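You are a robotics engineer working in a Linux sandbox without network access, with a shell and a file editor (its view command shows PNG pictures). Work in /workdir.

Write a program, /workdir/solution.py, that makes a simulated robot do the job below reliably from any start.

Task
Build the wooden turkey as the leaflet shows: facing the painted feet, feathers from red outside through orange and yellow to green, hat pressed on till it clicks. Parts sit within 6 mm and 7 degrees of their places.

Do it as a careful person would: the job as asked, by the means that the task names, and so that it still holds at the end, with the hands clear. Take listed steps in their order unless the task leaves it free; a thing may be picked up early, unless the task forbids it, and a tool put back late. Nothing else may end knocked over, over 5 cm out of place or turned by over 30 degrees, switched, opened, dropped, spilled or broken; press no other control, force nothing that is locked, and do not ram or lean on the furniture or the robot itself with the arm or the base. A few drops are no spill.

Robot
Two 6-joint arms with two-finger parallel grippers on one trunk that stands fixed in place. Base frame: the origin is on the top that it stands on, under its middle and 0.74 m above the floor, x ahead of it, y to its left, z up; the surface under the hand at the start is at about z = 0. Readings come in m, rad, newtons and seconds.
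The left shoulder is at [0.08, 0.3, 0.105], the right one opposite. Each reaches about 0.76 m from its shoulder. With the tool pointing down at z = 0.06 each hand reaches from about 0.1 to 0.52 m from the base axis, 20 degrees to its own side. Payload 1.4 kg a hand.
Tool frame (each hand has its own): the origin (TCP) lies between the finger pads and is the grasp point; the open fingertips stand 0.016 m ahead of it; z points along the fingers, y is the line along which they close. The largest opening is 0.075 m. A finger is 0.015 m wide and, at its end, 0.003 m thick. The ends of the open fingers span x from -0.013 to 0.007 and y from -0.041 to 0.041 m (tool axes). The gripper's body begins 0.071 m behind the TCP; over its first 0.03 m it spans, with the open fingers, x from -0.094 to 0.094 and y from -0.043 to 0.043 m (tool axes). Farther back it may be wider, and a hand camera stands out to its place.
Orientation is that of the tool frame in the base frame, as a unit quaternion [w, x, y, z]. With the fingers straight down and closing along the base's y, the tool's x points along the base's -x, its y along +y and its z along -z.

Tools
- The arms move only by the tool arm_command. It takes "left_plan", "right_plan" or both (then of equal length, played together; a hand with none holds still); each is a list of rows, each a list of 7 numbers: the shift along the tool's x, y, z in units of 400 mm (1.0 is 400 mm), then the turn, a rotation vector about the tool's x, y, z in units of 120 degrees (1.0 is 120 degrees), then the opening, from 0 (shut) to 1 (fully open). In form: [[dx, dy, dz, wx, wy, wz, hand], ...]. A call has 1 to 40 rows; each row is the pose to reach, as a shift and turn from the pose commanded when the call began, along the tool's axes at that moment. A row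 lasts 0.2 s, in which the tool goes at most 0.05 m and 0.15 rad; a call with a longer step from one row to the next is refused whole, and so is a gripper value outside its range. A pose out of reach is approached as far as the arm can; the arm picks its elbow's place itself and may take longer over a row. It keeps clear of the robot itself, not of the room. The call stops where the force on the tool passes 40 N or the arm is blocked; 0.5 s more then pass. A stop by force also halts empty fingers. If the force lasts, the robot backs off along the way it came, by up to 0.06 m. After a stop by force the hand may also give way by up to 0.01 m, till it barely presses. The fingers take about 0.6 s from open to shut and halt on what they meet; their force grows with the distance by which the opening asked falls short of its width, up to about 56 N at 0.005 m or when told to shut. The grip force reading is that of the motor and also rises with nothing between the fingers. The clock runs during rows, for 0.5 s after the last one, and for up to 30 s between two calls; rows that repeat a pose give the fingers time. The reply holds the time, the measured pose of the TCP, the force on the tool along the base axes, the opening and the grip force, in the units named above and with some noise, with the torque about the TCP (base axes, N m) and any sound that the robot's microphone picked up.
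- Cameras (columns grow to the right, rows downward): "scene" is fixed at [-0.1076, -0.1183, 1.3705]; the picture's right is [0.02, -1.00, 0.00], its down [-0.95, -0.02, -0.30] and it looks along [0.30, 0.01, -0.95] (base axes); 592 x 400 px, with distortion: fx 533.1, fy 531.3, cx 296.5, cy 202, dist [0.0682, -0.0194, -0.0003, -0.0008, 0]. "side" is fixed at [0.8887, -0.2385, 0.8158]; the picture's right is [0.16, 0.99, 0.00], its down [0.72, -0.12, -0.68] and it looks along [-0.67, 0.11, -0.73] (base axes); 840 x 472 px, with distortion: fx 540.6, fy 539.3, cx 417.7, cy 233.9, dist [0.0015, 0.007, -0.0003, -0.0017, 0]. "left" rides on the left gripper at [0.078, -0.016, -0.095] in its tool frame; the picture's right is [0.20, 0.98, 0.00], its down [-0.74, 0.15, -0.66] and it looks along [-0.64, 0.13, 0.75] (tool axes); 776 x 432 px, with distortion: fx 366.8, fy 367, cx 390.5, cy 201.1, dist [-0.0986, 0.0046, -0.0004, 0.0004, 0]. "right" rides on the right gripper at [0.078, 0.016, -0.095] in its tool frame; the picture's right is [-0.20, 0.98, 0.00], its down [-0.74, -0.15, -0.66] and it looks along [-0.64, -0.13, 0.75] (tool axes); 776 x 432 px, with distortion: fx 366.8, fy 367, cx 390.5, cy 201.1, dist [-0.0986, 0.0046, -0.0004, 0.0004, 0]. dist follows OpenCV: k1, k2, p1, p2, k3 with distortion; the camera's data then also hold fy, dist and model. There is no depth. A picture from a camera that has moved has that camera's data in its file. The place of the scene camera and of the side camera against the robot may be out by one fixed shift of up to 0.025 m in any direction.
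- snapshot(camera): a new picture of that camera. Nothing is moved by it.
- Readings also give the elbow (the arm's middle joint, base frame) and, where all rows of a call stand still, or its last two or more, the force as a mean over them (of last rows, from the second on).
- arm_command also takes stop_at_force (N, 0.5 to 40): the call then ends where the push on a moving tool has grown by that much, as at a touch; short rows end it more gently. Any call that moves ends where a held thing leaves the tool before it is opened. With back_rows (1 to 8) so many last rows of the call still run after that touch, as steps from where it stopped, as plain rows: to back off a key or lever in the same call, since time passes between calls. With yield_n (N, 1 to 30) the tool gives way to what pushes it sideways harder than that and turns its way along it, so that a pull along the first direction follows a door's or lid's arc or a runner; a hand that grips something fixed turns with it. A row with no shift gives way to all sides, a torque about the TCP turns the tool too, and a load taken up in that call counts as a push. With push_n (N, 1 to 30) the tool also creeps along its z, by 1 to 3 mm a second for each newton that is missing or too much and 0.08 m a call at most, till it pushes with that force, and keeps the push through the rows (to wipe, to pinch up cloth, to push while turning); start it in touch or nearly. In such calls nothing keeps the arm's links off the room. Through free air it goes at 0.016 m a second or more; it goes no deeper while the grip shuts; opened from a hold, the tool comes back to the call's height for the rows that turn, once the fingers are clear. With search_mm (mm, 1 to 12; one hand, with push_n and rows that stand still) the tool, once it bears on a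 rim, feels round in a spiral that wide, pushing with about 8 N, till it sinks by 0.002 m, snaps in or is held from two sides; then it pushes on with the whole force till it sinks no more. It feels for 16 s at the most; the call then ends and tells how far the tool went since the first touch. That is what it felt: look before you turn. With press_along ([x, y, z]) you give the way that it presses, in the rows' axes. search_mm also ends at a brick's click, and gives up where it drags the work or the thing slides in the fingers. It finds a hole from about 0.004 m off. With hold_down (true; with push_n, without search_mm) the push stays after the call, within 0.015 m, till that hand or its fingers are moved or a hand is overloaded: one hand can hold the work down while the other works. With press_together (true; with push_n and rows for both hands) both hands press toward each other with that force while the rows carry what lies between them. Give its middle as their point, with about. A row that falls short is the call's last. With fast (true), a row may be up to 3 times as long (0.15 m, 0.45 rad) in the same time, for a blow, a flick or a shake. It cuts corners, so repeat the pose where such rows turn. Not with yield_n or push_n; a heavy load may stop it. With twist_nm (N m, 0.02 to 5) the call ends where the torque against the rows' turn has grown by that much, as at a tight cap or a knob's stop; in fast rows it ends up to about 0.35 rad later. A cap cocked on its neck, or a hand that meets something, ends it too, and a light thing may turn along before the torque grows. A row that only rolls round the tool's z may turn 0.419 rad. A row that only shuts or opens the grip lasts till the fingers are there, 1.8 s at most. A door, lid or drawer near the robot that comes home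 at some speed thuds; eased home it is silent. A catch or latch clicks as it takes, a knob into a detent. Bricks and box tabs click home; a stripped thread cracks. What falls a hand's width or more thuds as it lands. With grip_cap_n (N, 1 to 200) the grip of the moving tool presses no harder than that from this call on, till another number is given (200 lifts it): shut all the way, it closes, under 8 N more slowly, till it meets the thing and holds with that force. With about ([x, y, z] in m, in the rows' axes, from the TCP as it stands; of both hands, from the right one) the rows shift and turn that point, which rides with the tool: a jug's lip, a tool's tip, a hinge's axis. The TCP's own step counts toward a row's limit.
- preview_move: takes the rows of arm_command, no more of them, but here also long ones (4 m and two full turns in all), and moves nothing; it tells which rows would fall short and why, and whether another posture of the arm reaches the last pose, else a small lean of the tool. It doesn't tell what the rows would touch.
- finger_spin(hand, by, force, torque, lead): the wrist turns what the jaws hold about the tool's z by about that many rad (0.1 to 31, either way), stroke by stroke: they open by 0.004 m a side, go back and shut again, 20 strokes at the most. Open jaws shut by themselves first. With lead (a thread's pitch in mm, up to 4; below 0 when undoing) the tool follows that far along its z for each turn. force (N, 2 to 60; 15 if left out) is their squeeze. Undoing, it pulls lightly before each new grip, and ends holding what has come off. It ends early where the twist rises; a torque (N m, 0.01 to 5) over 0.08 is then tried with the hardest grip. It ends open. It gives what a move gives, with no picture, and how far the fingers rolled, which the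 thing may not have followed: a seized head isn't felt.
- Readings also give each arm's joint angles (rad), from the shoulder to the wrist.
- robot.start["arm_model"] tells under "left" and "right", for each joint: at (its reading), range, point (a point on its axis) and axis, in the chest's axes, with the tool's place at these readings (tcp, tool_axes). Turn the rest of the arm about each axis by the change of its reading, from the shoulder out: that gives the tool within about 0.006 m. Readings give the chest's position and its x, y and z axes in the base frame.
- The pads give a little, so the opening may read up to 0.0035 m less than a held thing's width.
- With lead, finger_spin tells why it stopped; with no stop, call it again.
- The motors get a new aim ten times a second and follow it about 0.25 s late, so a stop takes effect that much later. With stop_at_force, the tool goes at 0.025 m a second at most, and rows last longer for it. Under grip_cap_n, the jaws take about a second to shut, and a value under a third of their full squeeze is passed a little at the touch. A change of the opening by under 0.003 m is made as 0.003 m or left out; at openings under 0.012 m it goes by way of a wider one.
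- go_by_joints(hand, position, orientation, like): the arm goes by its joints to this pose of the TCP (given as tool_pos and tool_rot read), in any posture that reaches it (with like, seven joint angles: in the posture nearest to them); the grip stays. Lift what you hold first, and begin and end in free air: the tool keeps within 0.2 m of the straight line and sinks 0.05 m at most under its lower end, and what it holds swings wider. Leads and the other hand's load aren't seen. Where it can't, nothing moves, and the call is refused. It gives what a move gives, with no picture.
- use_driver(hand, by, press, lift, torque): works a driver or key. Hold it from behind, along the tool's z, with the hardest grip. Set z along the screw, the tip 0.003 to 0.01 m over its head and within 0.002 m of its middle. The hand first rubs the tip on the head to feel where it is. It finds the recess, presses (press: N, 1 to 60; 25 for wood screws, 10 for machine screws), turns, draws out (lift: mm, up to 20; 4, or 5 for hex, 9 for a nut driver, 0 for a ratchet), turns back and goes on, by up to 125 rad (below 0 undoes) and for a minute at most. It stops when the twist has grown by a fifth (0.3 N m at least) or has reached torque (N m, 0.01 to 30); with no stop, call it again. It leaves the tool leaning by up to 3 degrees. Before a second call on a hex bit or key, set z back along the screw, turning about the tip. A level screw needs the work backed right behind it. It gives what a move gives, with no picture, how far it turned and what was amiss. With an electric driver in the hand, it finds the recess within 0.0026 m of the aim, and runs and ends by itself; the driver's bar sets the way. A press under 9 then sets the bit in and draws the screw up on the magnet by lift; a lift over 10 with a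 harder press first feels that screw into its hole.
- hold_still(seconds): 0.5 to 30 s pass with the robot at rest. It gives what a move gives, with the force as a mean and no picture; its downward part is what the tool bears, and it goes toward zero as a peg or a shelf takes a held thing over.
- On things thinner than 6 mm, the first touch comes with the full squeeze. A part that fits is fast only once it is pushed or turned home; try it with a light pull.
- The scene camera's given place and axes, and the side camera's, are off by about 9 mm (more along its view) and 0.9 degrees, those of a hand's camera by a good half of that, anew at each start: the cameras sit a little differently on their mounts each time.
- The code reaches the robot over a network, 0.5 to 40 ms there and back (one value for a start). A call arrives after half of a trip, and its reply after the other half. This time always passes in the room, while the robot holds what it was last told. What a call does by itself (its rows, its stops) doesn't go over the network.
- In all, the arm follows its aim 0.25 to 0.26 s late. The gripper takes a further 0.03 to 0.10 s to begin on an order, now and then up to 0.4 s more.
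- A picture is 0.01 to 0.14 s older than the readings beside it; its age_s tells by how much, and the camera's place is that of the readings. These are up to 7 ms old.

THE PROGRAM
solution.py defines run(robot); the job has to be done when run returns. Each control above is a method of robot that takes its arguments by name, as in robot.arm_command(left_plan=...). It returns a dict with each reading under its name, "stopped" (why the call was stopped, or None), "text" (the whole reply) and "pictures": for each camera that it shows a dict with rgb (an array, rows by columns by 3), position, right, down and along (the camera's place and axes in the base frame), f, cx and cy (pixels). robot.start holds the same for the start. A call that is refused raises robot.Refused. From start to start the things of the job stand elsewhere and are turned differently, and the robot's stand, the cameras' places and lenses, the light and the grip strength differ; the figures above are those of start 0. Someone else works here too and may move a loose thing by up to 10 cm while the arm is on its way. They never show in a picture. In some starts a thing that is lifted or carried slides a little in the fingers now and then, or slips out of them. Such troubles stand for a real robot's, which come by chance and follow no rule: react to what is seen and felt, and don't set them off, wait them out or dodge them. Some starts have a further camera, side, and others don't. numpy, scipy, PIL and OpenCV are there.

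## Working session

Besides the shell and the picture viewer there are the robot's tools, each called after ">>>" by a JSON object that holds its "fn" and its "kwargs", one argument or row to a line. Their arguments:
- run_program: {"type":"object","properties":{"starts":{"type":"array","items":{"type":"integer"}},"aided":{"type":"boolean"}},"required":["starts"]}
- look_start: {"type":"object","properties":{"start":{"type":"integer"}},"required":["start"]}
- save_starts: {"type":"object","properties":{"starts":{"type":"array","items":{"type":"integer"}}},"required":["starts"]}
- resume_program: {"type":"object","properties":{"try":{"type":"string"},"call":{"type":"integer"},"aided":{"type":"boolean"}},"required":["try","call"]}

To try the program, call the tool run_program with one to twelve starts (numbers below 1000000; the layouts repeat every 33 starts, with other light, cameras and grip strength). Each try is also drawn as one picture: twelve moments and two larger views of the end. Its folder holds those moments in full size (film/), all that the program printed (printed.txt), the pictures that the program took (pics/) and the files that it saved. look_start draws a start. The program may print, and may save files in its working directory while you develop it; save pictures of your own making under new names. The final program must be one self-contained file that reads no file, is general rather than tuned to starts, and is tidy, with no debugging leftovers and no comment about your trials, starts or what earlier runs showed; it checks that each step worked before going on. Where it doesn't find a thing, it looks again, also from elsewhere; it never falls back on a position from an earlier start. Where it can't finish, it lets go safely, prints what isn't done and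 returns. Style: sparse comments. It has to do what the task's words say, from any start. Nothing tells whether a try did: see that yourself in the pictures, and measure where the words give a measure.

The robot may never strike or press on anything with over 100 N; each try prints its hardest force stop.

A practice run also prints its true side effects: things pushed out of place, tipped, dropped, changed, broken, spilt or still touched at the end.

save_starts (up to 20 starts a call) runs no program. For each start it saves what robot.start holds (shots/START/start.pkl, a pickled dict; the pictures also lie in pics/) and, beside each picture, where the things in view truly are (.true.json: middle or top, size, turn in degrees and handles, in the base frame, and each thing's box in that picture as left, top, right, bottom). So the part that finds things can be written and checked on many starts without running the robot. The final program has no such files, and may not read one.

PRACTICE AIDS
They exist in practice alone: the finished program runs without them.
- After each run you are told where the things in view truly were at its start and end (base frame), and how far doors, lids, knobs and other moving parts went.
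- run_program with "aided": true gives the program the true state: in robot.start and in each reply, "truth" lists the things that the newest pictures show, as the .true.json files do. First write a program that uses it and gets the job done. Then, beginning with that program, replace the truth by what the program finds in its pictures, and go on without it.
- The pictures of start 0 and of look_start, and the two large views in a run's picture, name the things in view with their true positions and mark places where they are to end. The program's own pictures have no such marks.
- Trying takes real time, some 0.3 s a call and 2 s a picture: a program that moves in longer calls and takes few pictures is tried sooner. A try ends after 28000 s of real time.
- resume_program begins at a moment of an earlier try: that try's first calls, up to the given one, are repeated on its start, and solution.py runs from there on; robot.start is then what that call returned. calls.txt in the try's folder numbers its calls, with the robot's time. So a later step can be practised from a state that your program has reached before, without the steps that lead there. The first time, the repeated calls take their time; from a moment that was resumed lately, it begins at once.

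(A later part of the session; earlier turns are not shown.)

```bash
cd /workdir; W=200 dev/L 037_start41 | grep -v "fingers [lr]" | sed -n '186,245p;305,345p' | cut -c1-190
```

```text
 > pick call 281 wing [ 423.8 -396.8   29. ] right at [  0.   14.3 -12. ] z[  0. -10.  -0.] w9 open39 cost2.6 
  look 286 right  [3 seen]
  look 289 right  [3 seen]
  look 292 right  [2 seen]
  look 299 right stand?(58/34,17,s1,x6)(56/32,17,s1,x6)(71/71,11,s25,x0) wing+(79/75,286,s3,x4) [3 seen]
 > hand_over call 299 wing to left at [ 4.  0. 21.] z[  0.   0. -10.] w6 open26 cost0.0 site [420.8  16.9 411.9]
  look 304 right wing+(78/73,286,s1,x0) [1 seen]
  look 305 left wing+(88/83,148,s1,x26)(36/36,156,s1,x4)(88/83,149,s14,x3) [1 seen]
  look 308 right wing+(75/67,244,s3,x14)(75/66,244,s3,x14)(76/66,241,s12,x1) [1 seen]
  look 309 left wing+(82/80,152,s2,x7) [1 seen]
  look 312 right wing+(73/69,201,s1,x2)(73/69,201,s1,x2)(73/71,201,s12,x0) [1 seen]
  look 313 left wing+(87/74,154,s2,x2) [1 seen]
  SHIFT 320 wing in hand [-1.7  0.8  3.9] 1deg
  look 320 left wing+(68/68,117,s1,x5)(68/68,117,s1,x5)(87/76,120,s5,x6) [1 seen]
 > seat call 320 wing left at [ 4.8  0.7 24.4] z[  0.   0. -10.] w6 open36 cost0.0
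  look 325 left wing+(88/88,119,s1,x5) [6 seen]
    tip call 325 [ 7.6  1.5 14.4] rot [ 0.3 -0.8 -0.4] sd [0.5 0.2 0.7] F [0.5, -1.0, 1.3]
    tip call 327 [ 0.9 -0.5  2.4] rot [ 0.1 -0.2 -0.1] sd [0.9 0.7 0.8] F [-1.3, 1.8, 0.2]
  look 328 left wing+(88/87,119,s1,x2) [6 seen]
    tip call 328 [ 1.3 -0.6  2.8] rot [-0.  -0.1 -0.3] sd [0.4 0.2 0.6] F [-1.3, 1.8, 0.2]
    tip call 330 [ 0.4 -0.2  2.7] rot [ 0.  -0.  -0.2] sd [0.5 0.3 0.6] F [-1.4, 2.9, 0.1]
  look 331 left wing+(85/84,118,s1,x1) [6 seen]
    tip call 331 [0.6 0.1 2.8] rot [ 0.   0.  -0.2] sd [0.4 0.2 0.5] F [-1.4, 2.9, 0.1]
    tip call 333 [-0.8  0.1 -1.7] rot [ 0.1  0.1 -0.2] sd [0.6 0.5 0.6] F [-3.5, 2.6, 1.0]
    tip call 335 [-5.5  0.5 -2.9] rot [0.1 0.6 0.1] sd [0.7 0.5 0.6] F [-3.7, 6.4, 2.8]
    tip call 339 [-6.5  0.5 -3.4] rot [0.1 1.  0.2] sd [0.9 0.6 0.6] F [-2.7, 4.4, 2.1]
    tip call 343 [-5.9  1.4 -3.6] rot [0.3 0.6 0.1] sd [1.1 0.8 0.6] F [-3.6, 4.8, 2.6]
    tip call 347 [0.8 0.4 2.4] rot [ 0.  -0.1 -0.5] sd [1.9 3.1 2.3] F [-0.8, 2.2, 0.2]
  look 348 left wing+(86/86,118,s1,x1) [6 seen]
    tip call 348 [ 1.9 -0.5  2.4] rot [ 0.9 -0.1  0.1] sd [0.5 0.3 0.6] F [-0.8, 2.2, 0.2]
    tip call 350 [ 0.2 -2.1  1.5] rot [ 0.1 -0.1 -0. ] sd [0.7 0.5 0.6] F [-0.9, 1.7, -0.1]
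    tip call 352 [-0.3 -3.1  1.9] rot [-0.2 -0.2 -0.1] sd [0.8 0.6 0.6] F [-1.7, 2.5, 0.6]
    tip call 354 [-0.2 -3.2  1.8] rot [-0.3 -0.1 -0.2] sd [0.8 0.6 0.6] F [-1.1, 2.2, -0.2]
    tip call 356 [-1.7 -2.5  1.4] rot [-0.2  0.2 -0.1] sd [0.9 0.7 0.6] F [-2.3, 3.0, -0.1]
    tip call 358 [ 0.2 -3.   1.9] rot [-0.3 -0.2 -0.2] sd [0.9 0.7 0.6] F [-1.1, 2.4, 0.3]
    tip call 360 [-0.3 -2.8  1.9] rot [-0.4  0.1 -0.2] sd [1.  0.7 0.6] F [-1.5, 2.3, -0.9]
    tip call 362 [-0.3 -2.8  2.2] rot [-0.4 -0.1 -0. ] sd [1.  0.8 0.7] F [-1.1, 2.2, -0.2]
    tip call 364 [-0.  -3.2  2.1] rot [-0.5 -0.1 -0.1] sd [1.  0.8 0.7] F [-2.2, 1.8, 0.0]
    tip call 366 [-1.1 -1.2  2.1] rot [-0.1 -0.   0. ] sd [1.  0.8 0.7] F [-2.0, 2.5, -0.1]
  look 367 left wing+(87/87,118,s1,x0) [6 seen]
    tip call 367 [-1.1 -0.4  2.3] rot [-0.3  0.   0.1] sd [0.4 0.2 0.5] F [-2.0, 2.5, -0.1]
    tip call 369 [ 2.8 -0.6 -3. ] rot [-0.3 -0.4 -0.7] sd [0.7 0.5 0.6] F [-3.5, 2.9, 2.2]
    tip call 371 [ 1.9 -0.9 -3.5] rot [-0.3 -0.4 -0.6] sd [0.7 0.5 0.6] F [-5.4, 6.4, 2.7]
    tip call 375 [ 1.6 -0.1 -3.3] rot [-0.1 -0.2 -0.5] sd [0.8 0.6 0.6] F [-3.8, 4.7, 1.6]
    tip call 379 [ 1.8 -0.1 -3.6] rot [ 0.2 -0.4 -0.5] sd [1.1 0.8 0.6] F [-2.9, 4.4, 1.1]
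 > helper_view call 381 
    tip call 385 [0.6 1.1 2.4] rot [ 0.  -0.1 -0.1] sd [2.  3.1 2.3] F [-2.5, 2.1, 0.4]
  look 386 left wing+(87/86,119,s1,x0) [6 seen]
  look 387 right body+(41/41,128,s0,x4)(40/39,131,s0,x3)(74/73,146,s3,x16) wing+(95/94,73,s1,x4) [5 seen]
    tip call 387 [4.9 1.6 5.5] rot [-0.9  2.   0.1] sd [0.8 0.3 0.4] F [-2.5, 2.1, 0.4]
    tip call 389 [-1.1  1.7  2.7] rot [-0.1  0.2 -0. ] sd [1.2 0.8 0.5] F [-1.3, 2.2, -0.3]
  look 390 left wing+(87/87,118,s1,x0) [6 seen]
  look 391 right wing+(98/98,70,s0,x0) [5 seen]
    tip call 391 [-1.3  1.2  3.2] rot [-0.2  0.4 -0.4] sd [0.4 0.2 0.2] F [-1.3, 2.2, -0.3]
    tip call 393 [-0.   1.6  0.1] rot [-0.1  0.2 -0.3] sd [0.6 0.4 0.3] F [-4.3, 4.9, 2.1]
    tip call 397 [0.2 2.7 0.6] rot [ 0.  -0.4 -0.3] sd [0.8 0.6 0.3] F [-2.8, 2.6, 2.0]
    tip call 401 [-0.4 -0.6 -0.5] rot [-0.2  0.1 -0.4] sd [1.  0.8 0.4] F [-3.5, 3.4, 1.4]
    tip call 405 [-0.  -1.4  2.7] rot [ 0.  -0.2 -0.2] sd [2.  3.1 2.1] F [-1.1, 2.0, -0.3]
  look 406 left wing+(88/87,118,s1,x0) [6 seen]
  look 407 right wing+(98/94,71,s0,x1) [5 seen]
    tip call 543 [-2.5 -1.3  2.5] rot [0.4 0.1 0.4] sd [0.3 0.2 0.2] F [-1.5, 2.3, -0.2]
    tip call 545 [-1.  -2.1  1.2] rot [ 0.1 -0.1  0.2] sd [0.4 0.4 0.3] F [-1.1, 1.7, 0.2]
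  look 546 left stand+(55/55,44,s1,x1)(98/98,44,s0,x1)(98/98,44,s8,x0) body+(19/14,93,s1,x1)(74/63,89,s0,x1)(52/44,131,s14,x2) wing+(87/87,119,s1,x0) [6 seen]
  look 547 right wing+(94/94,71,s0,x7) [5 seen]
    tip call 547 [-0.5  0.7  1.9] rot [ 0.4 -0.1 -0.1] sd [0.3 0.2 0.2] F [-1.1, 1.7, 0.2]
    tip call 549 [-1.  -0.2 -0.4] rot [ 0.3  0.1 -0.2] sd [0.5 0.4 0.3] F [-3.5, 2.6, 3.3]
    tip call 553 [-1.1 -0.6 -0.5] rot [ 0.2  0.2 -0. ] sd [0.7 0.6 0.3] F [-2.5, 3.6, 0.9]
    tip call 557 [-1.2 -2.9 -1.1] rot [ 0.1 -0.1 -0.2] sd [0.8 0.8 0.3] F [-4.0, 3.6, 0.9]
    tip call 559 [-1.8 -2.9 -1.5] rot [-0.  -0.  -0.1] sd [0.9 0.8 0.4] F [-4.7, 6.3, 3.0]
    tip call 563 [-1.7 -1.3 -1.3] rot [ 0.  -0.  -0.3] sd [0.9 0.8 0.4] F [-4.5, 6.1, 3.1]
    tip call 567 [-1.8 -0.3 -1.5] rot [ 0.3 -0.  -0.5] sd [1.  0.9 0.4] F [-5.2, 5.6, 2.5]
!!! MISHAP call 569 the wing does not go in
 > recover call 569 [('orange', 1, True)]
 > measure_in_hand call 571 
  look 576 right wing+(72/72,189,s12,x0)(74/74,189,s12,x1)(73/72,189,s17,x1) [5 seen]
  look 577 left wing+(75/69,122,s2,x4)(73/69,122,s2,x4)(82/78,123,s5,x1) [3 seen]
  look 578 left wing+(73/70,122,s1,x1)(73/70,122,s1,x1)(75/69,127,s5,x0) [3 seen]
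  look 579 right wing+(73/73,188,s0,x1)(71/71,188,s0,x1)(72/72,188,s12,x1) [5 seen]
 > overview call 579 
  look 582 scene  [14 seen]
  look 583 side wing+(95/95,38,s0,x1) [15 seen]
 > confirm call 583 ['orange']
  look 586 left wing+(89/80,124,s1,x2) [7 seen]
  look 591 right  [10 seen]
  look 594 right orange?(0/0,17,s1,x0)(0/0,17,s1,x0) [9 seen]
  look 597 right red?(47/45,14,s0,x0)(47/45,14,s0,x0)(77/77,14,s3,x0) orange?(0/0,13,s1,x0)(0/0,13,s1,x0) [6 seen]
=== step 1 body call 597 t=984.3 real 1299
 > set_down call 599 
  look 610 left  [4 seen]
  FOUND wing in left at [283.9 350.9   3. ] z [-0.5 -0.9 -0. ] in None was None
 > confirm call 610 []
 > confirm call 610 []
 > confirm call 610 []
 > confirm call 610 []
 > pick call 610 body [ 363.9 -100.2   67.3] right at [ 6.7  0.  67.1] z[ -3.   0. -10.] w36 open52 cost0.3 
  look 617 right wing?(35/29,10,s1,x2) orange?(0/0,14,s1,x0)(0/0,14,s1,x0) [11 seen]
  look 620 right red+(55/45,88,s0,x13)(52/43,88,s0,x12)(83/72,86,s3,x5) orange?(0/0,21,s1,x0)(0/0,21,s1,x0) [11 seen]
  look 623 right red+(22/7,67,s0,x1)(22/4,67,s0,x1)(76/55,67,s3,x4) orange?(0/0,23,s1,x0)(0/0,23,s1,x0) [11 seen]
    shortfall call 627 -0.5 F [0.0, 0.2, -3.3]
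    shortfall call 627 -0.5 F [0.0, 0.2, -3.3]
  look 628 right body+(73/55,226,s1,x0)(73/55,226,s1,x0)(79/63,214,s8,x1) wing-(6/6,95,s1,x1)(7/7,96,s1,x2)(7/7,98,s4,x1) orange?(0/0,18,s1,x0)(0/0,18,s1,x0)(0/0,18,s7,x0) [10 seen]
```

```bash
cd /workdir; cat dev/M; ls runs/037_start41/v03[2-9]* | xargs -n1 basename | xargs; dev/M 037_start41 3 0.5 319 325 334 385 386 568 
```

```text
#!/usr/bin/env python3
"""M run cols scale call call ... -> /tmp/m.jpg (overlays; suffix r = raw picture)"""
import sys,glob; sys.path.insert(0,'/workdir/dev')
from mont import *
run,cols,scale,*calls=sys.argv[1:]
d=glob.glob(f'/workdir/runs/{run}*')[0]
fs=[glob.glob(f'{d}/v{int(c):04d}_*.jpg')[0] for c in calls]
cv2.imwrite('/tmp/m.jpg',mont(fs,int(cols),float(scale),calls),[1,88])
v0320_left.jpg v0325_left.jpg v0328_left.jpg v0331_left.jpg v0348_left.jpg v0367_left.jpg v0386_left.jpg v0387_right.jpg v0390_left.jpg v0391_right.jpgTraceback (most recent call last):
  File "/workdir/dev/M", line 7, in <module>
    fs=[glob.glob(f'{d}/v{int(c):04d}_*.jpg')[0] for c in calls]
        ~~~~~~~~~~~~~~~~~~~~~~~~~~~~~~~~~~~~~^^^
IndexError: list index out of range
```

```bash
cd /workdir; dev/M 037_start41 2 0.75 320 331 387 391
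```

```text
(no output)
```

View /tmp/m.jpg

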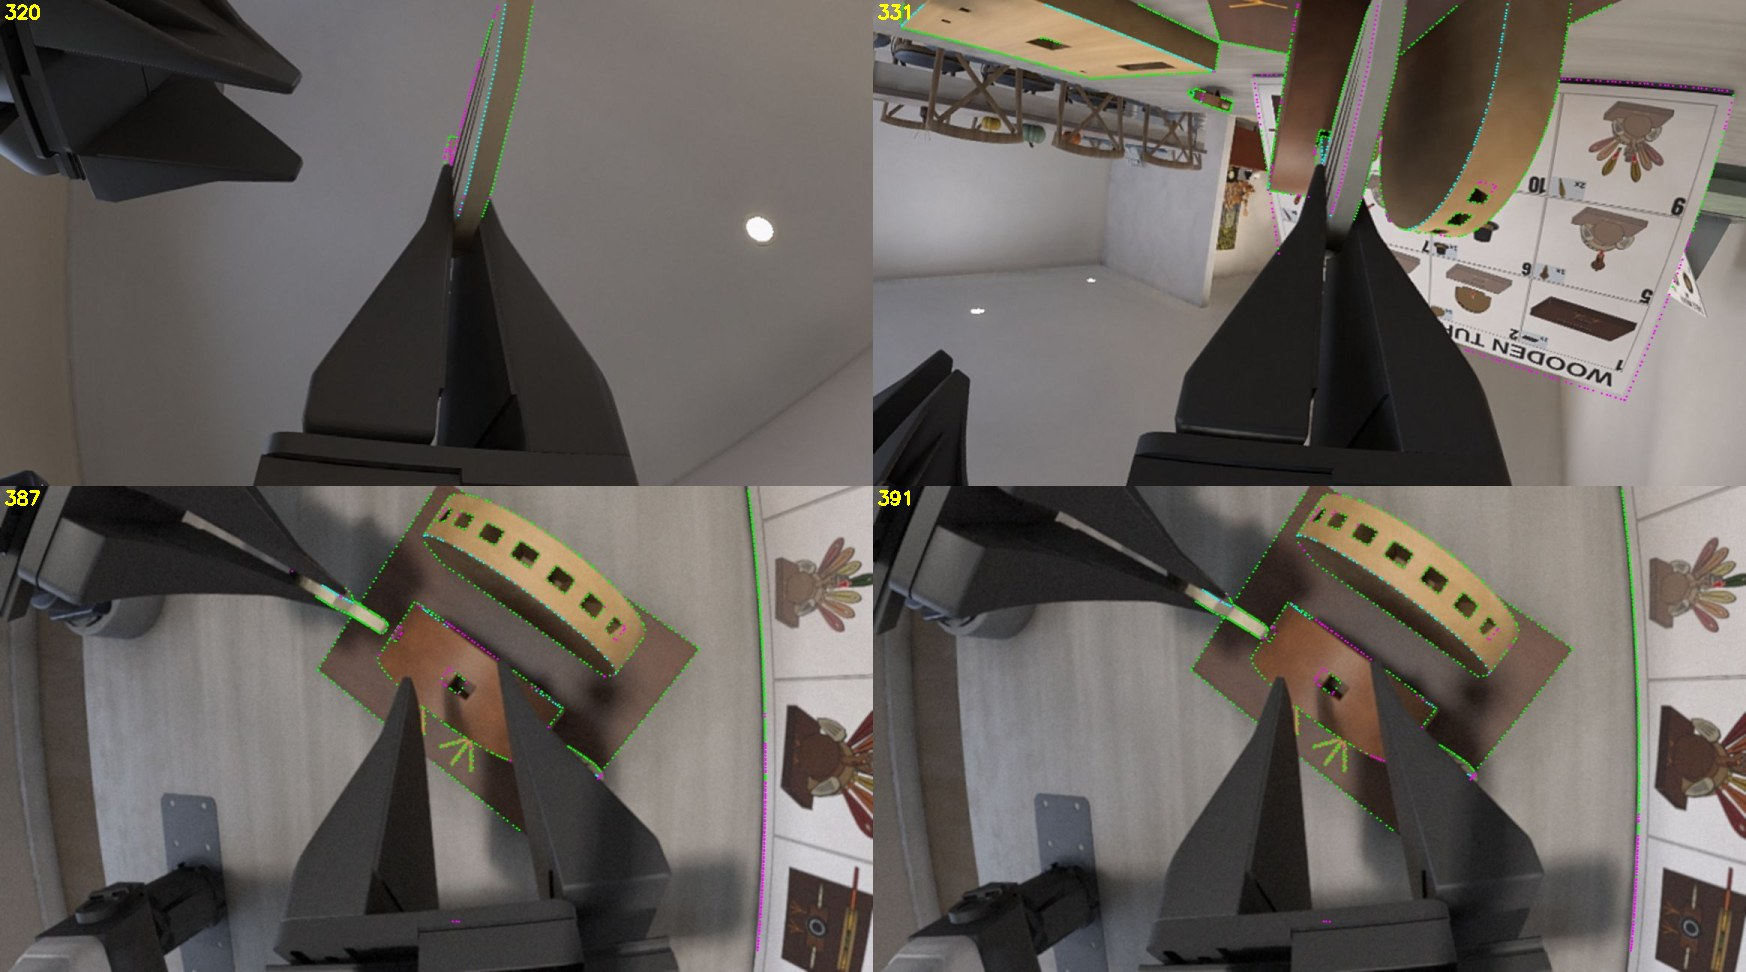

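```bash
cd /workdir; ls runs/037_start41/v0[56]* | xargs -n1 basename | xargs | sed 's/.jpg//g'; W=200 dev/L 037_start41 | grep -v "fingers [lr]" | sed -n '346,380p' | cut -c1-190; dev/M 037_start41 3 0.5 547 586 591 597 623 628
```

```text
v0510_left v0511_right v0526_left v0527_right v0542_left v0543_right v0546_left v0547_right v0576_right v0577_left v0578_left v0579_right v0582_scene v0583_side v0586_left v0591_right v0594_right v0597_right v0610_left v0617_right v0620_right v0623_right v0628_right v0633_right v0636_right v0657_right v0662_right v0665_right v0682_right v0695_right v0698_right
 > seat call 628 body right at [ 7.2  0.  66.2] z[ -3.  -0. -10.] w36 open52 cost2.0
  look 633 right body+(79/67,221,s1,x1) wing-(8/8,95,s1,x2)(7/7,95,s1,x2)(13/13,98,s4,x0) [4 seen]
    tip call 633 [-1.2 -0.9 14.3] rot [-0.3 -0.3  0.8] sd [0.3 0.3 0.3] F [3.3, 0.9, -0.1]
    tip call 635 [ 0.2 -1.6  3.9] rot [-0.3 -0.  -0.2] sd [0.7 0.8 0.4] F [3.3, 1.2, -0.8]
  look 636 right body+(78/66,216,s1,x1)(78/66,215,s1,x1)(84/75,200,s8,x1) wing-(8/8,95,s1,x2)(8/8,96,s1,x2)(8/8,99,s4,x1) [4 seen]
    tip call 636 [0.9 0.1 3.7] rot [ 0.1 -0.1 -0.3] sd [0.2 0.3 0.2] F [3.3, 1.2, -0.8]
    tip call 638 [-0.4  0.  -2. ] rot [ 0.   0.2 -0.1] sd [0.5 0.6 0.3] F [1.5, -0.2, 5.1]
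    tip call 640 [-0.1 -0.3 -2.5] rot [-0.   0.1 -0.1] sd [0.5 0.6 0.3] F [0.9, 0.4, 6.8]
    tip call 644 [ 0.7  0.8 -1.1] rot [ 0.7 -0.4 -0.1] sd [0.6 0.7 0.4] F [3.2, -0.3, 2.2]
    tip call 648 [-0.6  1.6 -1.2] rot [ 0.8 -0.1 -0.1] sd [0.8 0.8 0.5] F [3.0, 0.1, 2.5]
    tip call 652 [-0.7 -2.4  2.3] rot [-0.5  0.2 -0. ] sd [2.7 2.7 0.6] F [-0.3, 0.1, -0.2]
    tip call 654 [-0.8 -2.2  4.2] rot [-0.2  0.1 -0. ] sd [2.7 2.7 0.6] F [2.3, 1.0, -0.9]
    tip call 656 [-0.6 -1.7  1.8] rot [-0.4  0.2 -0. ] sd [2.7 2.7 0.6] F [0.0, 0.1, -0.8]
  look 657 right body+(77/65,198,s1,x0)(76/64,198,s1,x0)(83/74,200,s8,x1) wing-(9/9,96,s1,x2)(9/9,96,s1,x2)(9/9,98,s4,x1) [4 seen]
    tip call 657 [ 0.1 -1.2  2.7] rot [-0.2  0.   0.1] sd [0.2 0.3 0.2] F [0.0, 0.1, -0.8]
    tip call 659 [-0.8 -2.6  3.1] rot [-0.3  0.  -0.1] sd [0.3 0.4 0.3] F [3.6, 1.1, -0.4]
    tip call 661 [-0.3 -1.8  1.8] rot [-0.5  0.1 -0.1] sd [0.4 0.4 0.3] F [-1.2, 0.0, -1.5]
  look 662 right body+(78/66,199,s1,x0) wing-(8/8,96,s1,x2)(8/8,96,s1,x2)(7/7,98,s4,x2) [4 seen]
    tip call 662 [-0.3 -1.7  1.8] rot [-0.4  0.1 -0.2] sd [0.2 0.2 0.2] F [-1.2, 0.0, -1.5]
    tip call 664 [1.1 0.3 4. ] rot [ 0.1 -0.1  0.1] sd [0.3 0.4 0.3] F [2.8, 1.0, -1.2]
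  look 665 right body+(77/66,199,s1,x0)(77/66,199,s1,x0)(84/72,207,s8,x1) wing-(7/7,96,s1,x2)(7/7,96,s1,x2)(7/7,97,s4,x0) [4 seen]
    tip call 665 [ 0.  -1.   3.6] rot [-0.1  0.   0.2] sd [0.2 0.2 0.2] F [2.8, 1.0, -1.2]
    tip call 667 [-0.6 -1.4 -1.3] rot [-0.2  0.2 -0. ] sd [0.4 0.6 0.3] F [1.6, 0.1, 3.4]
    tip call 669 [-1.2 -0.7 -1.5] rot [-0.1  0.4 -0.1] sd [0.5 0.6 0.3] F [2.9, -1.8, 6.5]
    tip call 673 [-0.9 -0.8 -0.5] rot [ 0.4 -0.  -0. ] sd [0.6 0.7 0.4] F [3.2, -0.1, 2.2]
    tip call 677 [-1.2 -0.5 -0.5] rot [ 0.5  0.  -0.1] sd [0.6 0.7 0.4] F [3.9, -0.3, 2.5]
 > helper_view call 679 
    tip call 681 [ 0.2 -0.9  3.4] rot [-0.3  0.1 -0.2] sd [2.7 2.7 0.5] F [0.0, 0.2, -0.6]
  look 682 right body+(78/67,199,s1,x0) wing-(8/8,96,s1,x2)(8/8,96,s1,x2)(8/8,97,s4,x0) [4 seen]
    tip call 682 [0.6 0.6 4. ] rot [-0.1 -0.  -0.2] sd [0.2 0.2 0.2] F [0.0, 0.2, -0.6]
    tip call 684 [-0.3  0.4 -1. ] rot [-0.2  0.1 -0.1] sd [0.4 0.5 0.3] F [1.4, -0.9, 5.1]
    tip call 686 [-0.5  0.7  0.4] rot [ 0.2 -0.  -0.2] sd [0.5 0.6 0.4] F [2.8, -0.4, 1.8]
    tip call 690 [ 1.3  2.1 -0. ] rot [ 0.7 -0.4  0.2] sd [0.6 0.7 0.4] F [2.8, -0.2, 0.0]
    tip call 694 [ 0.2 -1.7  1.6] rot [-0.2  0.1  0.1] sd [2.7 2.7 0.5] F [0.8, -0.2, -1.0]
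  look 695 right body+(78/67,199,s1,x0)(77/67,199,s1,x0)(85/74,200,s8,x1) wing-(7/7,96,s1,x2)(7/7,96,s1,x2)(8/8,98,s4,x1) [4 seen]
```

View /tmp/m.jpg

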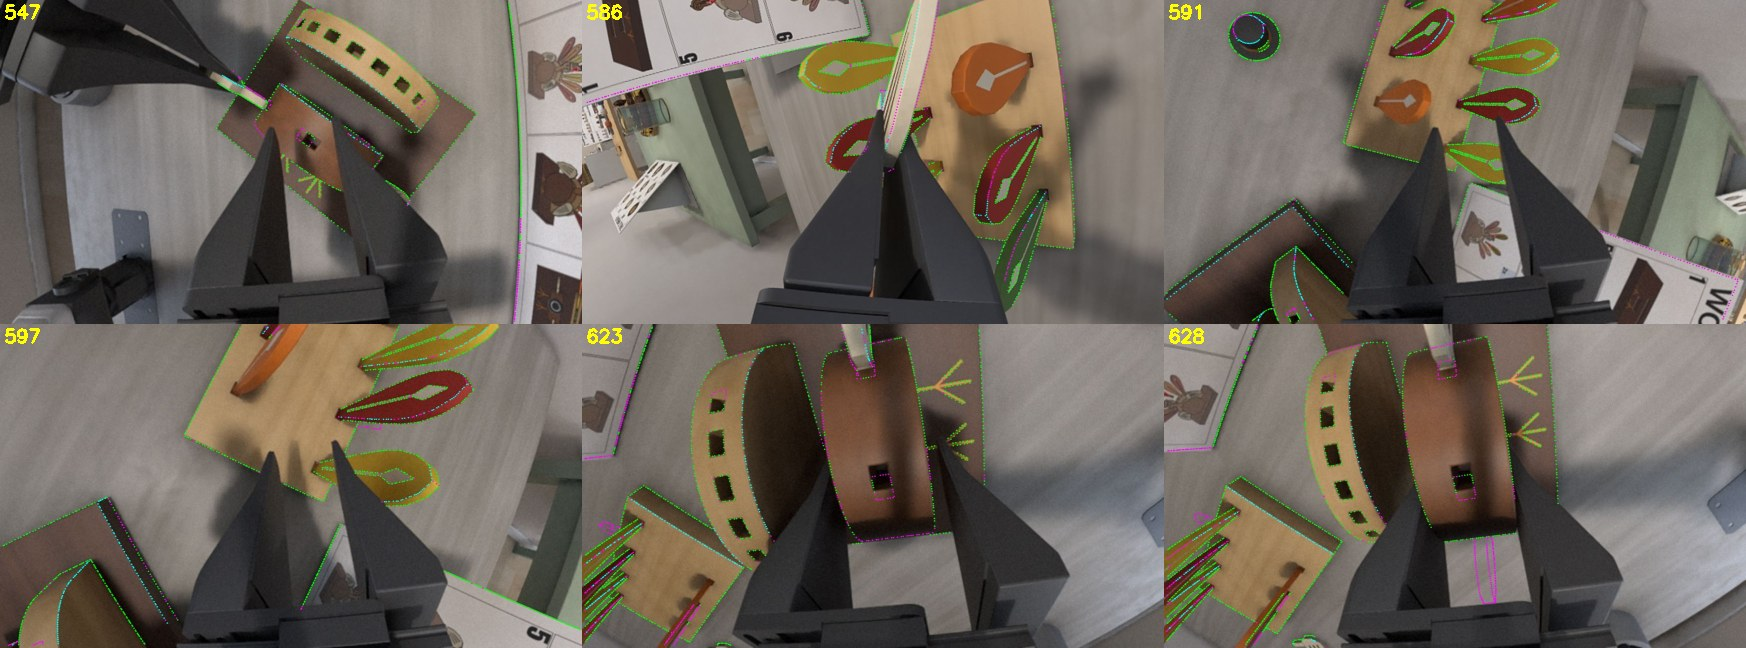

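```bash
cd /workdir; cat > dev/misses.py <<'E'
import glob,re,sys,collections
tot=collections.defaultdict(list)
for f in sorted(sum((glob.glob(f'/workdir/runs/{p}*/log.txt') for p in sys.argv[1:]),[])):
    cur=None; run=f.split('/')[-2]
    for l in open(f):
        m=re.match(r' > seat call (\d+) (\w+)',l)
        if m: cur=dict(name=m[2],c0=int(m[1]),helper=None,F=0,miss=0,z=9,run=run); continue
        if not cur: continue
        if 'helper_view' in l: cur['helper']=cur['miss']
        m=re.match(r'\s+tip call (\d+) \[(.*?)\]',l)
        if m:
            z=float(m[2].split()[2])
            if z>1.2 and cur['z']<-0.3: cur['miss']+=1
            cur['z']=z if (z>1.2 or z<cur['z']) else cur['z']
        m=re.match(r'( > let_go|!!! MISHAP) call (\d+)',l)
        if m: cur['n']=int(m[2])-cur['c0']; cur['ok']='let_go' in m[1]; tot[cur['name'] if cur['name'] not in('red','orange','yellow','green') else 'feather'].append(cur); cur=None
for k,v in tot.items():
    print(k,len(v),'helper first',sum(c['helper']==0 for c in v),'calls',sorted(c['n'] for c in v)[len(v)//2],'trouble:',[(c['run'][1:].replace('_start',':'),c['c0'],c['miss'],c['helper'],c['n'])+(() if c['ok'] else ('X',)) for c in v if c['miss'] or c['n']>50])
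E
python3 dev/misses.py 033 034 035 037
```

```text
wing 52 helper first 1 calls 21 trouble: [('34:10', 257, 1, 0, 110), ('35:21', 229, 1, None, 55, 'X'), ('35:21', 323, 1, None, 60, 'X'), ('35:21', 638, 1, None, 29), ('37:41', 320, 10, 1, 249, 'X')]
head 21 helper first 3 calls 19 trouble: []
hat 24 helper first 1 calls 21 trouble: [('34:17', 379, 1, 0, 29), ('37:41', 1441, 1, None, 23)]
tail 25 helper first 0 calls 16 trouble: [('34:14', 40, 1, None, 29)]
body 28 helper first 1 calls 17 trouble: [('37:39', 102, 0, 0, 80), ('37:41', 628, 9, 1, 254, 'X')]
feather 140 helper first 47 calls 20 trouble: [('34:15', 632, 1, 0, 47), ('34:16', 774, 0, None, 54, 'X'), ('34:17', 703, 0, 0, 70), ('34:9', 594, 1, 0, 36), ('35:22', 509, 0, 0, 247), ('35:22', 1128, 2, None, 38), ('37:34', 840, 1, None, 66), ('37:38', 931, 0, None, 65)]
```

```bash
cd /workdir; W=170 dev/L 035_start22 | grep -v "fingers [lr]" | awk '/seat call 509/{p=1} p' | head -32 | cut -c1-150; echo ....;  W=170 dev/L 035_start22 | grep -v "fingers [lr]" | awk '/seat call 509/{p=1} p' | grep -B8 -m1 "let_go" | cut -c1-150; echo; W=170 dev/L 037_start39 | grep -v "fingers [lr]" | grep "===\|!!!\|FOUND\|DROP\| > [^c]\|REPLY" | head -64 | cut -c1-170
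```

```text
 > seat call 509 red left at [ 0.   0.8 98.9] z[  0.  -3. -10.] w33 open63 cost0.5
  look 512 left red+(79/78,189,s1,x11) [6 seen]
    tip call 512 [-0.9 -0.4 13.2] rot [-0.1  0.   0.2] sd [0.3 0.4 0.4] F [2.1, -1.5, 1.3]
    tip call 514 [-1.4  0.2  2.3] rot [0.2 0.2 0.2] sd [0.8 0.9 0.5] F [1.0, -0.4, 1.2]
  look 515 left red+(78/78,190,s1,x6) [6 seen]
    tip call 515 [-0.6  0.3  2.2] rot [0.3 0.  0.4] sd [0.2 0.4 0.4] F [1.0, -0.4, 1.2]
    tip call 517 [0.5 0.1 1.2] rot [ 0.3 -0.1  0.2] sd [0.4 0.5 0.4] F [-2.4, 5.7, 2.4]
    tip call 521 [2.  2.1 1.5] rot [ 0.7 -0.1 -0.1] sd [0.6 0.7 0.4] F [1.1, 1.1, 2.4]
    tip call 525 [1.4 5.  2.4] rot [ 0.8 -0.2 -0.1] sd [0.9 1.  0.5] F [0.9, 0.4, 2.8]
    tip call 529 [-0.7  0.3  3.3] rot [ 0.2  0.1 -0. ] sd [2.3 3.3 2.3] F [-0.1, 0.5, 0.8]
  look 530 left red+(81/80,190,s1,x4) [6 seen]
    tip call 530 [-0.8  0.7  2.6] rot [ 0.2 -0.  -0. ] sd [0.3 0.5 0.6] F [-0.1, 0.5, 0.8]
    tip call 532 [-0.9  3.   0.1] rot [0.6 0.2 0.2] sd [0.5 0.6 0.6] F [-3.3, 5.2, 0.3]
    tip call 536 [1.7 3.2 0.2] rot [ 0.6 -0.2 -0.1] sd [0.6 0.8 0.6] F [1.1, 0.8, 2.6]
    tip call 540 [4.4 2.8 0.9] rot [ 0.5 -0.6 -0.3] sd [0.9 1.  0.7] F [0.6, 0.1, 2.5]
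 > helper_view call 542 
    tip call 544 [-0.7  2.1  1.7] rot [0.1 0.  0.1] sd [2.4 3.3 2.3] F [0.1, 0.1, 0.5]
  look 545 left red+(81/80,190,s1,x4) [6 seen]
    tip call 545 [-0.8  1.6  2.1] rot [ 0.4 -0.1  0.2] sd [0.3 0.5 0.6] F [0.1, 0.1, 0.5]
    tip call 547 [-0.3  1.1  0.2] rot [ 0.2 -0.   0.1] sd [0.4 0.6 0.6] F [-2.6, 5.5, 0.9]
    tip call 551 [0.9 1.9 0.4] rot [ 0.3 -0.1 -0. ] sd [0.7 0.8 0.7] F [0.5, 1.2, 2.8]
    tip call 555 [3.6 4.6 1.5] rot [ 0.7 -0.3 -0.4] sd [1.  1.  0.7] F [1.4, -0.6, 1.7]
    tip call 559 [-0.5 -1.3  2.3] rot [ 0.1  0.1 -0. ] sd [2.4 3.3 2.3] F [0.2, 0.6, 0.4]
  look 560 left red+(81/81,189,s1,x4) [6 seen]
    tip call 560 [-0.9 -1.9  2.5] rot [0.2 0.1 0.3] sd [0.3 0.5 0.6] F [0.2, 0.6, 0.4]
    tip call 562 [-1.2 -1.3  0. ] rot [0.2 0.3 0.2] sd [0.4 0.6 0.6] F [-4.0, 6.1, 1.0]
    tip call 566 [2.8 0.5 0.7] rot [ 0.5 -0.4 -0.3] sd [0.7 0.8 0.7] F [1.8, -1.7, 0.8]
    tip call 570 [3.5 1.4 0.7] rot [ 0.6 -0.4 -0.3] sd [0.9 0.9 0.7] F [1.1, 0.7, 2.7]
    tip call 574 [ 0.5 -0.3  1.9] rot [ 0.1 -0.  -0.1] sd [2.3 3.3 2.3] F [0.1, 0.5, 0.1]
  look 575 left red+(82/81,190,s1,x3) [6 seen]
    tip call 575 [ 0.4 -0.1  2.2] rot [ 0.1 -0.1 -0.1] sd [0.3 0.5 0.6] F [0.1, 0.5, 0.1]
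    tip call 577 [0.3 2.2 0.3] rot [0.3 0.3 0.2] sd [0.5 0.6 0.7] F [-3.5, 4.9, 0.3]
....
    tip call 743 [4.4 3.  1.4] rot [ 0.7 -0.4 -0.3] sd [0.9 1.  0.8] F [1.7, -0.7, 3.1]
    tip call 747 [-0.2 -0.2  2.7] rot [ 0.2  0.  -0.1] sd [2.3 3.3 2.4] F [0.4, 0.5, 1.6]
  look 748 left red+(93/93,186,s1,x1) [6 seen]
    tip call 748 [-0.1 -0.2  2.9] rot [ 0.2  0.  -0. ] sd [0.2 0.5 0.7] F [0.4, 0.5, 1.6]
    tip call 750 [ 0.4 -1.7 -4.3] rot [-0.2 -0.   0.3] sd [0.6 0.7 0.8] F [-1.9, 1.3, 0.1]
    tip call 752 [ 0.3 -1.6 -8.4] rot [-0.4 -0.   0.1] sd [0.7 0.8 0.8] F [-0.4, 0.9, 1.5]
  look 756 left red+(96/95,175,s1,x1) [5 seen]
    tip call 756 [  0.3  -2.9 -18.9] rot [-0.5 -0.1  0.3] sd [0.2 0.3 0.4] F [-1.1, 1.4, 1.2]
 > let_go call 756 

 > overview call 6 
  FOUND head in right at [ 404.7 -588.6    9.5] z [ 0.3 -1.   0.1] in None was [ 403.7 -588.5   13.6]
=== step 0 tail call 22 t=34.8 real 52
 > pick call 22 tail [ 324.7 -453.4   68.8] right at [-6.   0.  57.2] z[  3.   0. -10.] w24 open54 cost0.0 
 > seat call 43 tail right at [-5.7  0.  57. ] z[  3.   0. -10.] w24 open54 cost0.3
!!! MISHAP call 57 the tail or its place has shifted
 > recover call 57 []
 > measure_in_hand call 59 
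=== step 0 tail call 65 t=76.8 real 96
 > seat call 65 tail right at [-5.   0.1 68.1] z[  2.   0. -10.] w24 open54 cost1.4
 > let_go call 81 
=== step 1 body call 86 t=98.7 real 117
 > pick call 86 body [ 290.1 -674.6   53. ] right at [-18.4   0.   60.4] z[ 7.  0. -7.] w36 open66 cost0.1 
 > seat call 102 body right at [-18.1  -0.1  59. ] z[ 7.  0. -7.] w36 open52 cost1.6
 > helper_view call 158 
 > helper_view call 160 
 > helper_view call 162 
 > helper_view call 165 
 > let_go call 182 
=== step 2 wing call 187 t=284.9 real 301
 > pick call 187 wing [ 195.2 -584.3   32.1] right at [ 4.  0. 21.] z[ 5.  0. -9.] w6 open36 cost0.4 
 > seat call 203 wing right at [ 3.7  0.1 21. ] z[ 5. -0. -9.] w6 open36 cost2.3
  DROPPING wing call 205 at [ 363.2 -363.7  168.3]
  REPLY 207 None | heard: thud, thud
!!! MISHAP call 211 the wing has slipped out of the fingers
 > recover call 211 []
 > overview call 211 
  FOUND body in scene at [203.7 -85.3  17.9] z [-1.   0.2 -0. ] in None was [ 377.4 -164.4   64.9]
=== step 1 body call 217 t=312.9 real 332
 > pick call 223 body [202.2 -83.3  17.8] right at [ 0.   0.  -8.5] z[ 0. 10. -0.] w40 open48 cost4.5 
!!! MISHAP call 232 the right arm is held up
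 > recover call 232 [('stand', 1, True), ('quiver', 1, True), ('tail', 1, True), ('body', 1, True), ('wing', 0, False), ('hat', 1, True), ('green', 1, True), ('red', 1, T
  FOUND wing in left at [789.5  94.2  12.8] z [-1.  -0.1  0.1] in None was None
 > overview call 236 
=== step 1 body call 243 t=356.0 real 379
 > pick call 243 body [201.9 -82.7  17.9] left at [ 0.   0.  -8.5] z[ 0. 10. -0.] w40 open48 cost4.2 
!!! MISHAP call 255 the left arm is held up
 > recover call 255 [('stand', 1, True), ('quiver', 1, True), ('tail', 1, True), ('body', 1, True), ('hat', 1, True), ('green', 1, True), ('red', 1, True), ('yellow', 1, 
 > overview call 259 
=== step 1 body call 271 t=393.1 real 412
 > pick call 271 body [205.8 -83.5  17.8] right at [ 0.   0.  -8.5] z[ 0. 10. -0.] w40 open48 cost4.2 
!!! MISHAP call 283 the right arm is held up
 > recover call 283 [('stand', 1, True), ('quiver', 1, True), ('tail', 1, True), ('body', 1, True), ('hat', 1, True), ('green', 1, True), ('red', 1, True), ('red', 1, Tru
 > overview call 287 
=== step 1 body call 299 t=431.5 real 451
 > pick call 299 body [211.1 -82.3  18. ] left at [ 0.   0.  -8.5] z[ 0. 10. -0.] w40 open48 cost4.1 
 > hand_over call 318 body to right at [ 6.7  0.  67.1] z[ -3.   0. -10.] w36 open56 cost0.0 site [382.6  82.9 371.6]
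 > seat call 341 body right at [ 6.9 -0.1 67.8] z[ -3.   0. -10.] w36 open52 cost1.3
 > let_go call 371 
=== step 2 wing call 376 t=516.5 real 553
 > pick call 381 wing [ 180.5 -472.8   31.8] right at [ 4.  0. 21.] z[  0.   0. -10.] w6 open36 cost0.2 
 > hand_over call 399 wing to left at [48.  0. 14.] z[ 3.  0. 10.] w6 open26 cost0.0 site [253.7  24.1 389.2]
 > hand_over call 424 wing to right at [ 4.  0. 21.] z[ 7.  0. -7.] w6 open26 cost0.0 site [390.8  56.9 416.1]
 > seat call 447 wing right at [ 2.6  0.  21. ] z[ 7. -0. -7.] w6 open36 cost1.8
 > let_go call 468 
=== step 3 wing call 473 t=624.4 real 686
 > hunt call 473 ['wing']
 > overview call 473 
  FOUND wing in left at [ 439.2 -415.1    3. ] z [-0.8 -0.6 -0. ] in None was None
 > pick call 506 wing [ 439.  -416.4    3.2] right at [ 19.1 -15.5  16.2] z[-3. 10.  0.] w32 open62 cost2.5 
 > hand_over call 527 wing to left at [48.  0. 14.] z[-9.  0. -5.] w6 open26 cost0.0 site [ 444.6 -133.6  367.4]
 > hand_over call 552 wing to right at [-3.  0. 19.] z[10.  0. -0.] w6 open26 cost0.0 site [277.3 -54.6 322. ]
 > seat call 577 wing right at [-3.7 -0.  20.5] z[10. -0.  0.] w6 open36 cost1.7
 > let_go call 607 
```

```bash
cd /workdir; W=170 dev/L 037_start39 | grep -v "fingers [lr]" | awk '/seat call 102/{p=1} /FOUND body in scene/{exit} p' | cut -c1-165 | awk 'NR<14 || NR>34'; ls runs/037_start39/v0[12]* | xargs -n1 basename | xargs | sed 's/.jpg//g'
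```

```text
 > seat call 102 body right at [-18.1  -0.1  59. ] z[ 7.  0. -7.] w36 open52 cost1.6
  look 105 right body+(89/78,206,s1,x1) [6 seen]
    tip call 105 [ 3.2 -6.  21.5] rot [-1.   0.9  0.5] sd [0.3 0.2 0.2] F [0.0, 0.5, -1.4]
    tip call 107 [-0.8 -1.8  0.1] rot [-0.3 -0.1  0.1] sd [0.7 1.  0.5] F [0.5, 1.9, 0.7]
    tip call 109 [ 0.9 -2.4  3.4] rot [-0.6  0.  -0.3] sd [0.8 1.  0.6] F [-0.1, -0.7, 0.0]
    tip call 111 [-0.2 -2.4  2.4] rot [-0.4  0.1 -0.2] sd [0.8 1.  0.6] F [-0.5, 0.1, 0.0]
    tip call 113 [-0.1 -2.6  3.4] rot [-0.3  0.   0.2] sd [0.8 1.1 0.6] F [0.0, 0.2, -1.0]
    tip call 115 [-0.2 -2.3  1.4] rot [-0.6  0.  -0.1] sd [0.9 1.1 0.6] F [-0.1, -0.7, 0.5]
    tip call 117 [ 0.2 -2.8  1.1] rot [-0.4 -0.1  0.3] sd [0.9 1.1 0.6] F [0.7, -0.5, -0.5]
    tip call 119 [-0.2 -2.6  3.3] rot [-0.5  0.  -0. ] sd [0.9 1.1 0.6] F [0.6, -0.4, -0.3]
    tip call 121 [-0.2 -1.8  2.9] rot [-0.4  0.  -0. ] sd [0.9 1.1 0.6] F [-0.9, -0.3, -0.2]
  look 122 right body+(81/65,206,s1,x0) [6 seen]
    tip call 122 [-1.  -0.8  3. ] rot [-0.3  0.1 -0.2] sd [0.3 0.2 0.2] F [-0.9, -0.3, -0.2]
    tip call 162 [ 0.6 -1.5  2.6] rot [-0.4 -0.1  0.1] sd [2.7 2.7 0.6] F [0.7, -0.7, 0.0]
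 > helper_view call 162 
    tip call 164 [ 0.6 -0.3  2.2] rot [-0.4 -0.1  0.1] sd [2.7 2.7 0.6] F [0.2, 0.7, -1.1]
  look 165 right body+(80/64,207,s1,x0) [6 seen]
    tip call 165 [ 2.  -0.3  2.2] rot [-0.3 -0.1 -0.5] sd [0.3 0.2 0.1] F [0.2, 0.7, -1.1]
 > helper_view call 165 
    tip call 167 [0.1 2.2 2.1] rot [ 0.1 -0.1 -0.1] sd [0.5 0.5 0.3] F [0.1, 0.5, 0.3]
  look 168 right body+(78/63,207,s1,x0)(78/63,207,s1,x0)(75/70,209,s8,x0) [6 seen]
    tip call 168 [-0.4  1.4  2.3] rot [-0.  -0.  -0.1] sd [0.2 0.1 0.1] F [0.1, 0.5, 0.3]
    tip call 170 [-0.3  2.   0.7] rot [0.1 0.1 0. ] sd [0.4 0.4 0.2] F [0.3, -0.1, 1.5]
    tip call 172 [-1.5  1.9  0.4] rot [-0.2  0.4  0.2] sd [0.5 0.6 0.3] F [1.0, 2.3, 0.8]
    tip call 176 [ 1.9  0.4 -4.8] rot [ 0.1 -0.5  0.1] sd [0.7 0.7 0.5] F [1.7, 2.5, -0.8]
    tip call 178 [ 1.6  0.3 -7.5] rot [-0.  -0.5  0.1] sd [0.7 0.8 0.5] F [0.9, 0.8, -0.8]
  look 182 right body+(74/58,192,s1,x0)(75/58,192,s1,x0)(71/66,191,s7,x2) [6 seen]
    tip call 182 [  0.8  -0.4 -13. ] rot [-0.3 -0.4  0.1] sd [0.2 0.1 0.1] F [0.8, 1.1, 1.3]
 > let_go call 182 
  look 187 right  [7 seen]
=== step 2 wing call 187 t=284.9 real 301
 > confirm call 187 []
 > confirm call 187 []
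 > confirm call 187 []
 > confirm call 187 []
 > pick call 187 wing [ 195.2 -584.3   32.1] right at [ 4.  0. 21.] z[ 5.  0. -9.] w6 open36 cost0.4 
  look 192 right  [4 seen]
  look 195 right  [4 seen]
  look 198 right  [4 seen]
    shortfall call 202 -0.1 F [-0.3, -1.0, -2.2]
    shortfall call 202 -0.1 F [-0.3, -1.0, -2.2]
  look 203 right wing+(82/82,95,s1,x1) [4 seen]
 > seat call 203 wing right at [ 3.7  0.1 21. ] z[ 5. -0. -9.] w6 open36 cost2.3
  DROPPING wing call 205 at [ 363.2 -363.7  168.3]
  REPLY 207 None | heard: thud, thud
!!! MISHAP call 211 the wing has slipped out of the fingers
 > recover call 211 []
 > overview call 211 
  look 216 scene body-(10/10,70,s0,x0)(11/11,70,s0,x0)(14/11,70,s1,x0) [13 seen]
v0102_right v0105_right v0122_right v0137_right v0140_right v0143_right v0146_right v0165_right v0168_right v0182_right v0187_right v0192_right v0195_right v0198_right v0203_right v0216_scene v0217_side v0220_right v0223_right v0228_right v0235_left v0236_right v0239_scene v0240_side v0243_left v0248_left v0251_left v0258_left v0259_right v0262_scene v0263_side v0266_right v0271_left v0276_right v0279_right v0286_left v0287_right v0290_scene v0291_side v0294_left v0299_right
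```

```bash
cd /workdir; dev/M 037_start39 3 0.5 102 182 187 216 228 276; grep -n "thud" runs/037_start*/log.txt runs/035*/log.txt runs/034*/log.txt | cut -c1-120 | head -30; grep -n "^2[0-1][0-9] \|^ *20[3-9]" runs/037_start39/calls.txt | head -12 | cut -c1-200
```

```text
runs/037_start34/log.txt:275:  REPLY 431 None | heard: thud
runs/037_start34/log.txt:433:  REPLY 674 None | heard: thud, thud
runs/037_start35/log.txt:696:  REPLY 671 None | head pan, tilt: [-0.223, 0.932] / heard: thud
runs/037_start35/log.txt:821:  REPLY 796 None | head pan, tilt: [-0.223, 0.932] / heard: thud, thud, thud
runs/037_start36/log.txt:226:  REPLY 368 None | heard: thud
runs/037_start36/log.txt:320:  REPLY 516 None | heard: thud
runs/037_start36/log.txt:457:  REPLY 737 None | heard: thud
runs/037_start37/log.txt:49:  REPLY 80 None | heard: thud
runs/037_start38/log.txt:48:  REPLY 77 None | heard: thud
runs/037_start38/log.txt:521:  REPLY 790 None | heard: thud, thud
runs/037_start39/log.txt:131:  REPLY 207 None | heard: thud, thud
runs/037_start39/log.txt:665:  REPLY 1035 None | heard: thud, thud
runs/037_start41/log.txt:95:  REPLY 131 None | heard: thud
runs/037_start41/log.txt:719:  REPLY 1296 None | heard: thud
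runs/037_start41/log.txt:775:  REPLY 1384 None | heard: thud
runs/037_start41/log.txt:966:  REPLY 1681 None | heard: thud, thud
runs/035_start18/log.txt:223:  REPLY 342 None | heard: thud
runs/035_start18/log.txt:393:  REPLY 600 None | heard: thud
runs/035_start21/log.txt:499:  REPLY 776 None | heard: thud, thud
runs/035_start22/log.txt:257:  REPLY 435 None | heard: thud
runs/035_start22/log.txt:484:  REPLY 872 None | heard: thud
runs/035_start23/log.txt:73:  REPLY 118 None | heard: thud, thud
runs/035_start23/log.txt:228:  REPLY 377 None | heard: thud
runs/035_start24/log.txt:48:  REPLY 83 None | heard: thud
200:200 297.2 s arm_command
201:201 297.2 s preview_move
202:202 299.9 s arm_command
203:203 299.9 s snapshot
204:204 300.3 s preview_move
205:205 303.9 s arm_command
206:206 303.9 s preview_move
207:207 305.2 s arm_command
208:208 305.2 s preview_move
209:209 306.1 s arm_command
210:210 306.2 s preview_move
211:211 307.5 s arm_command
```

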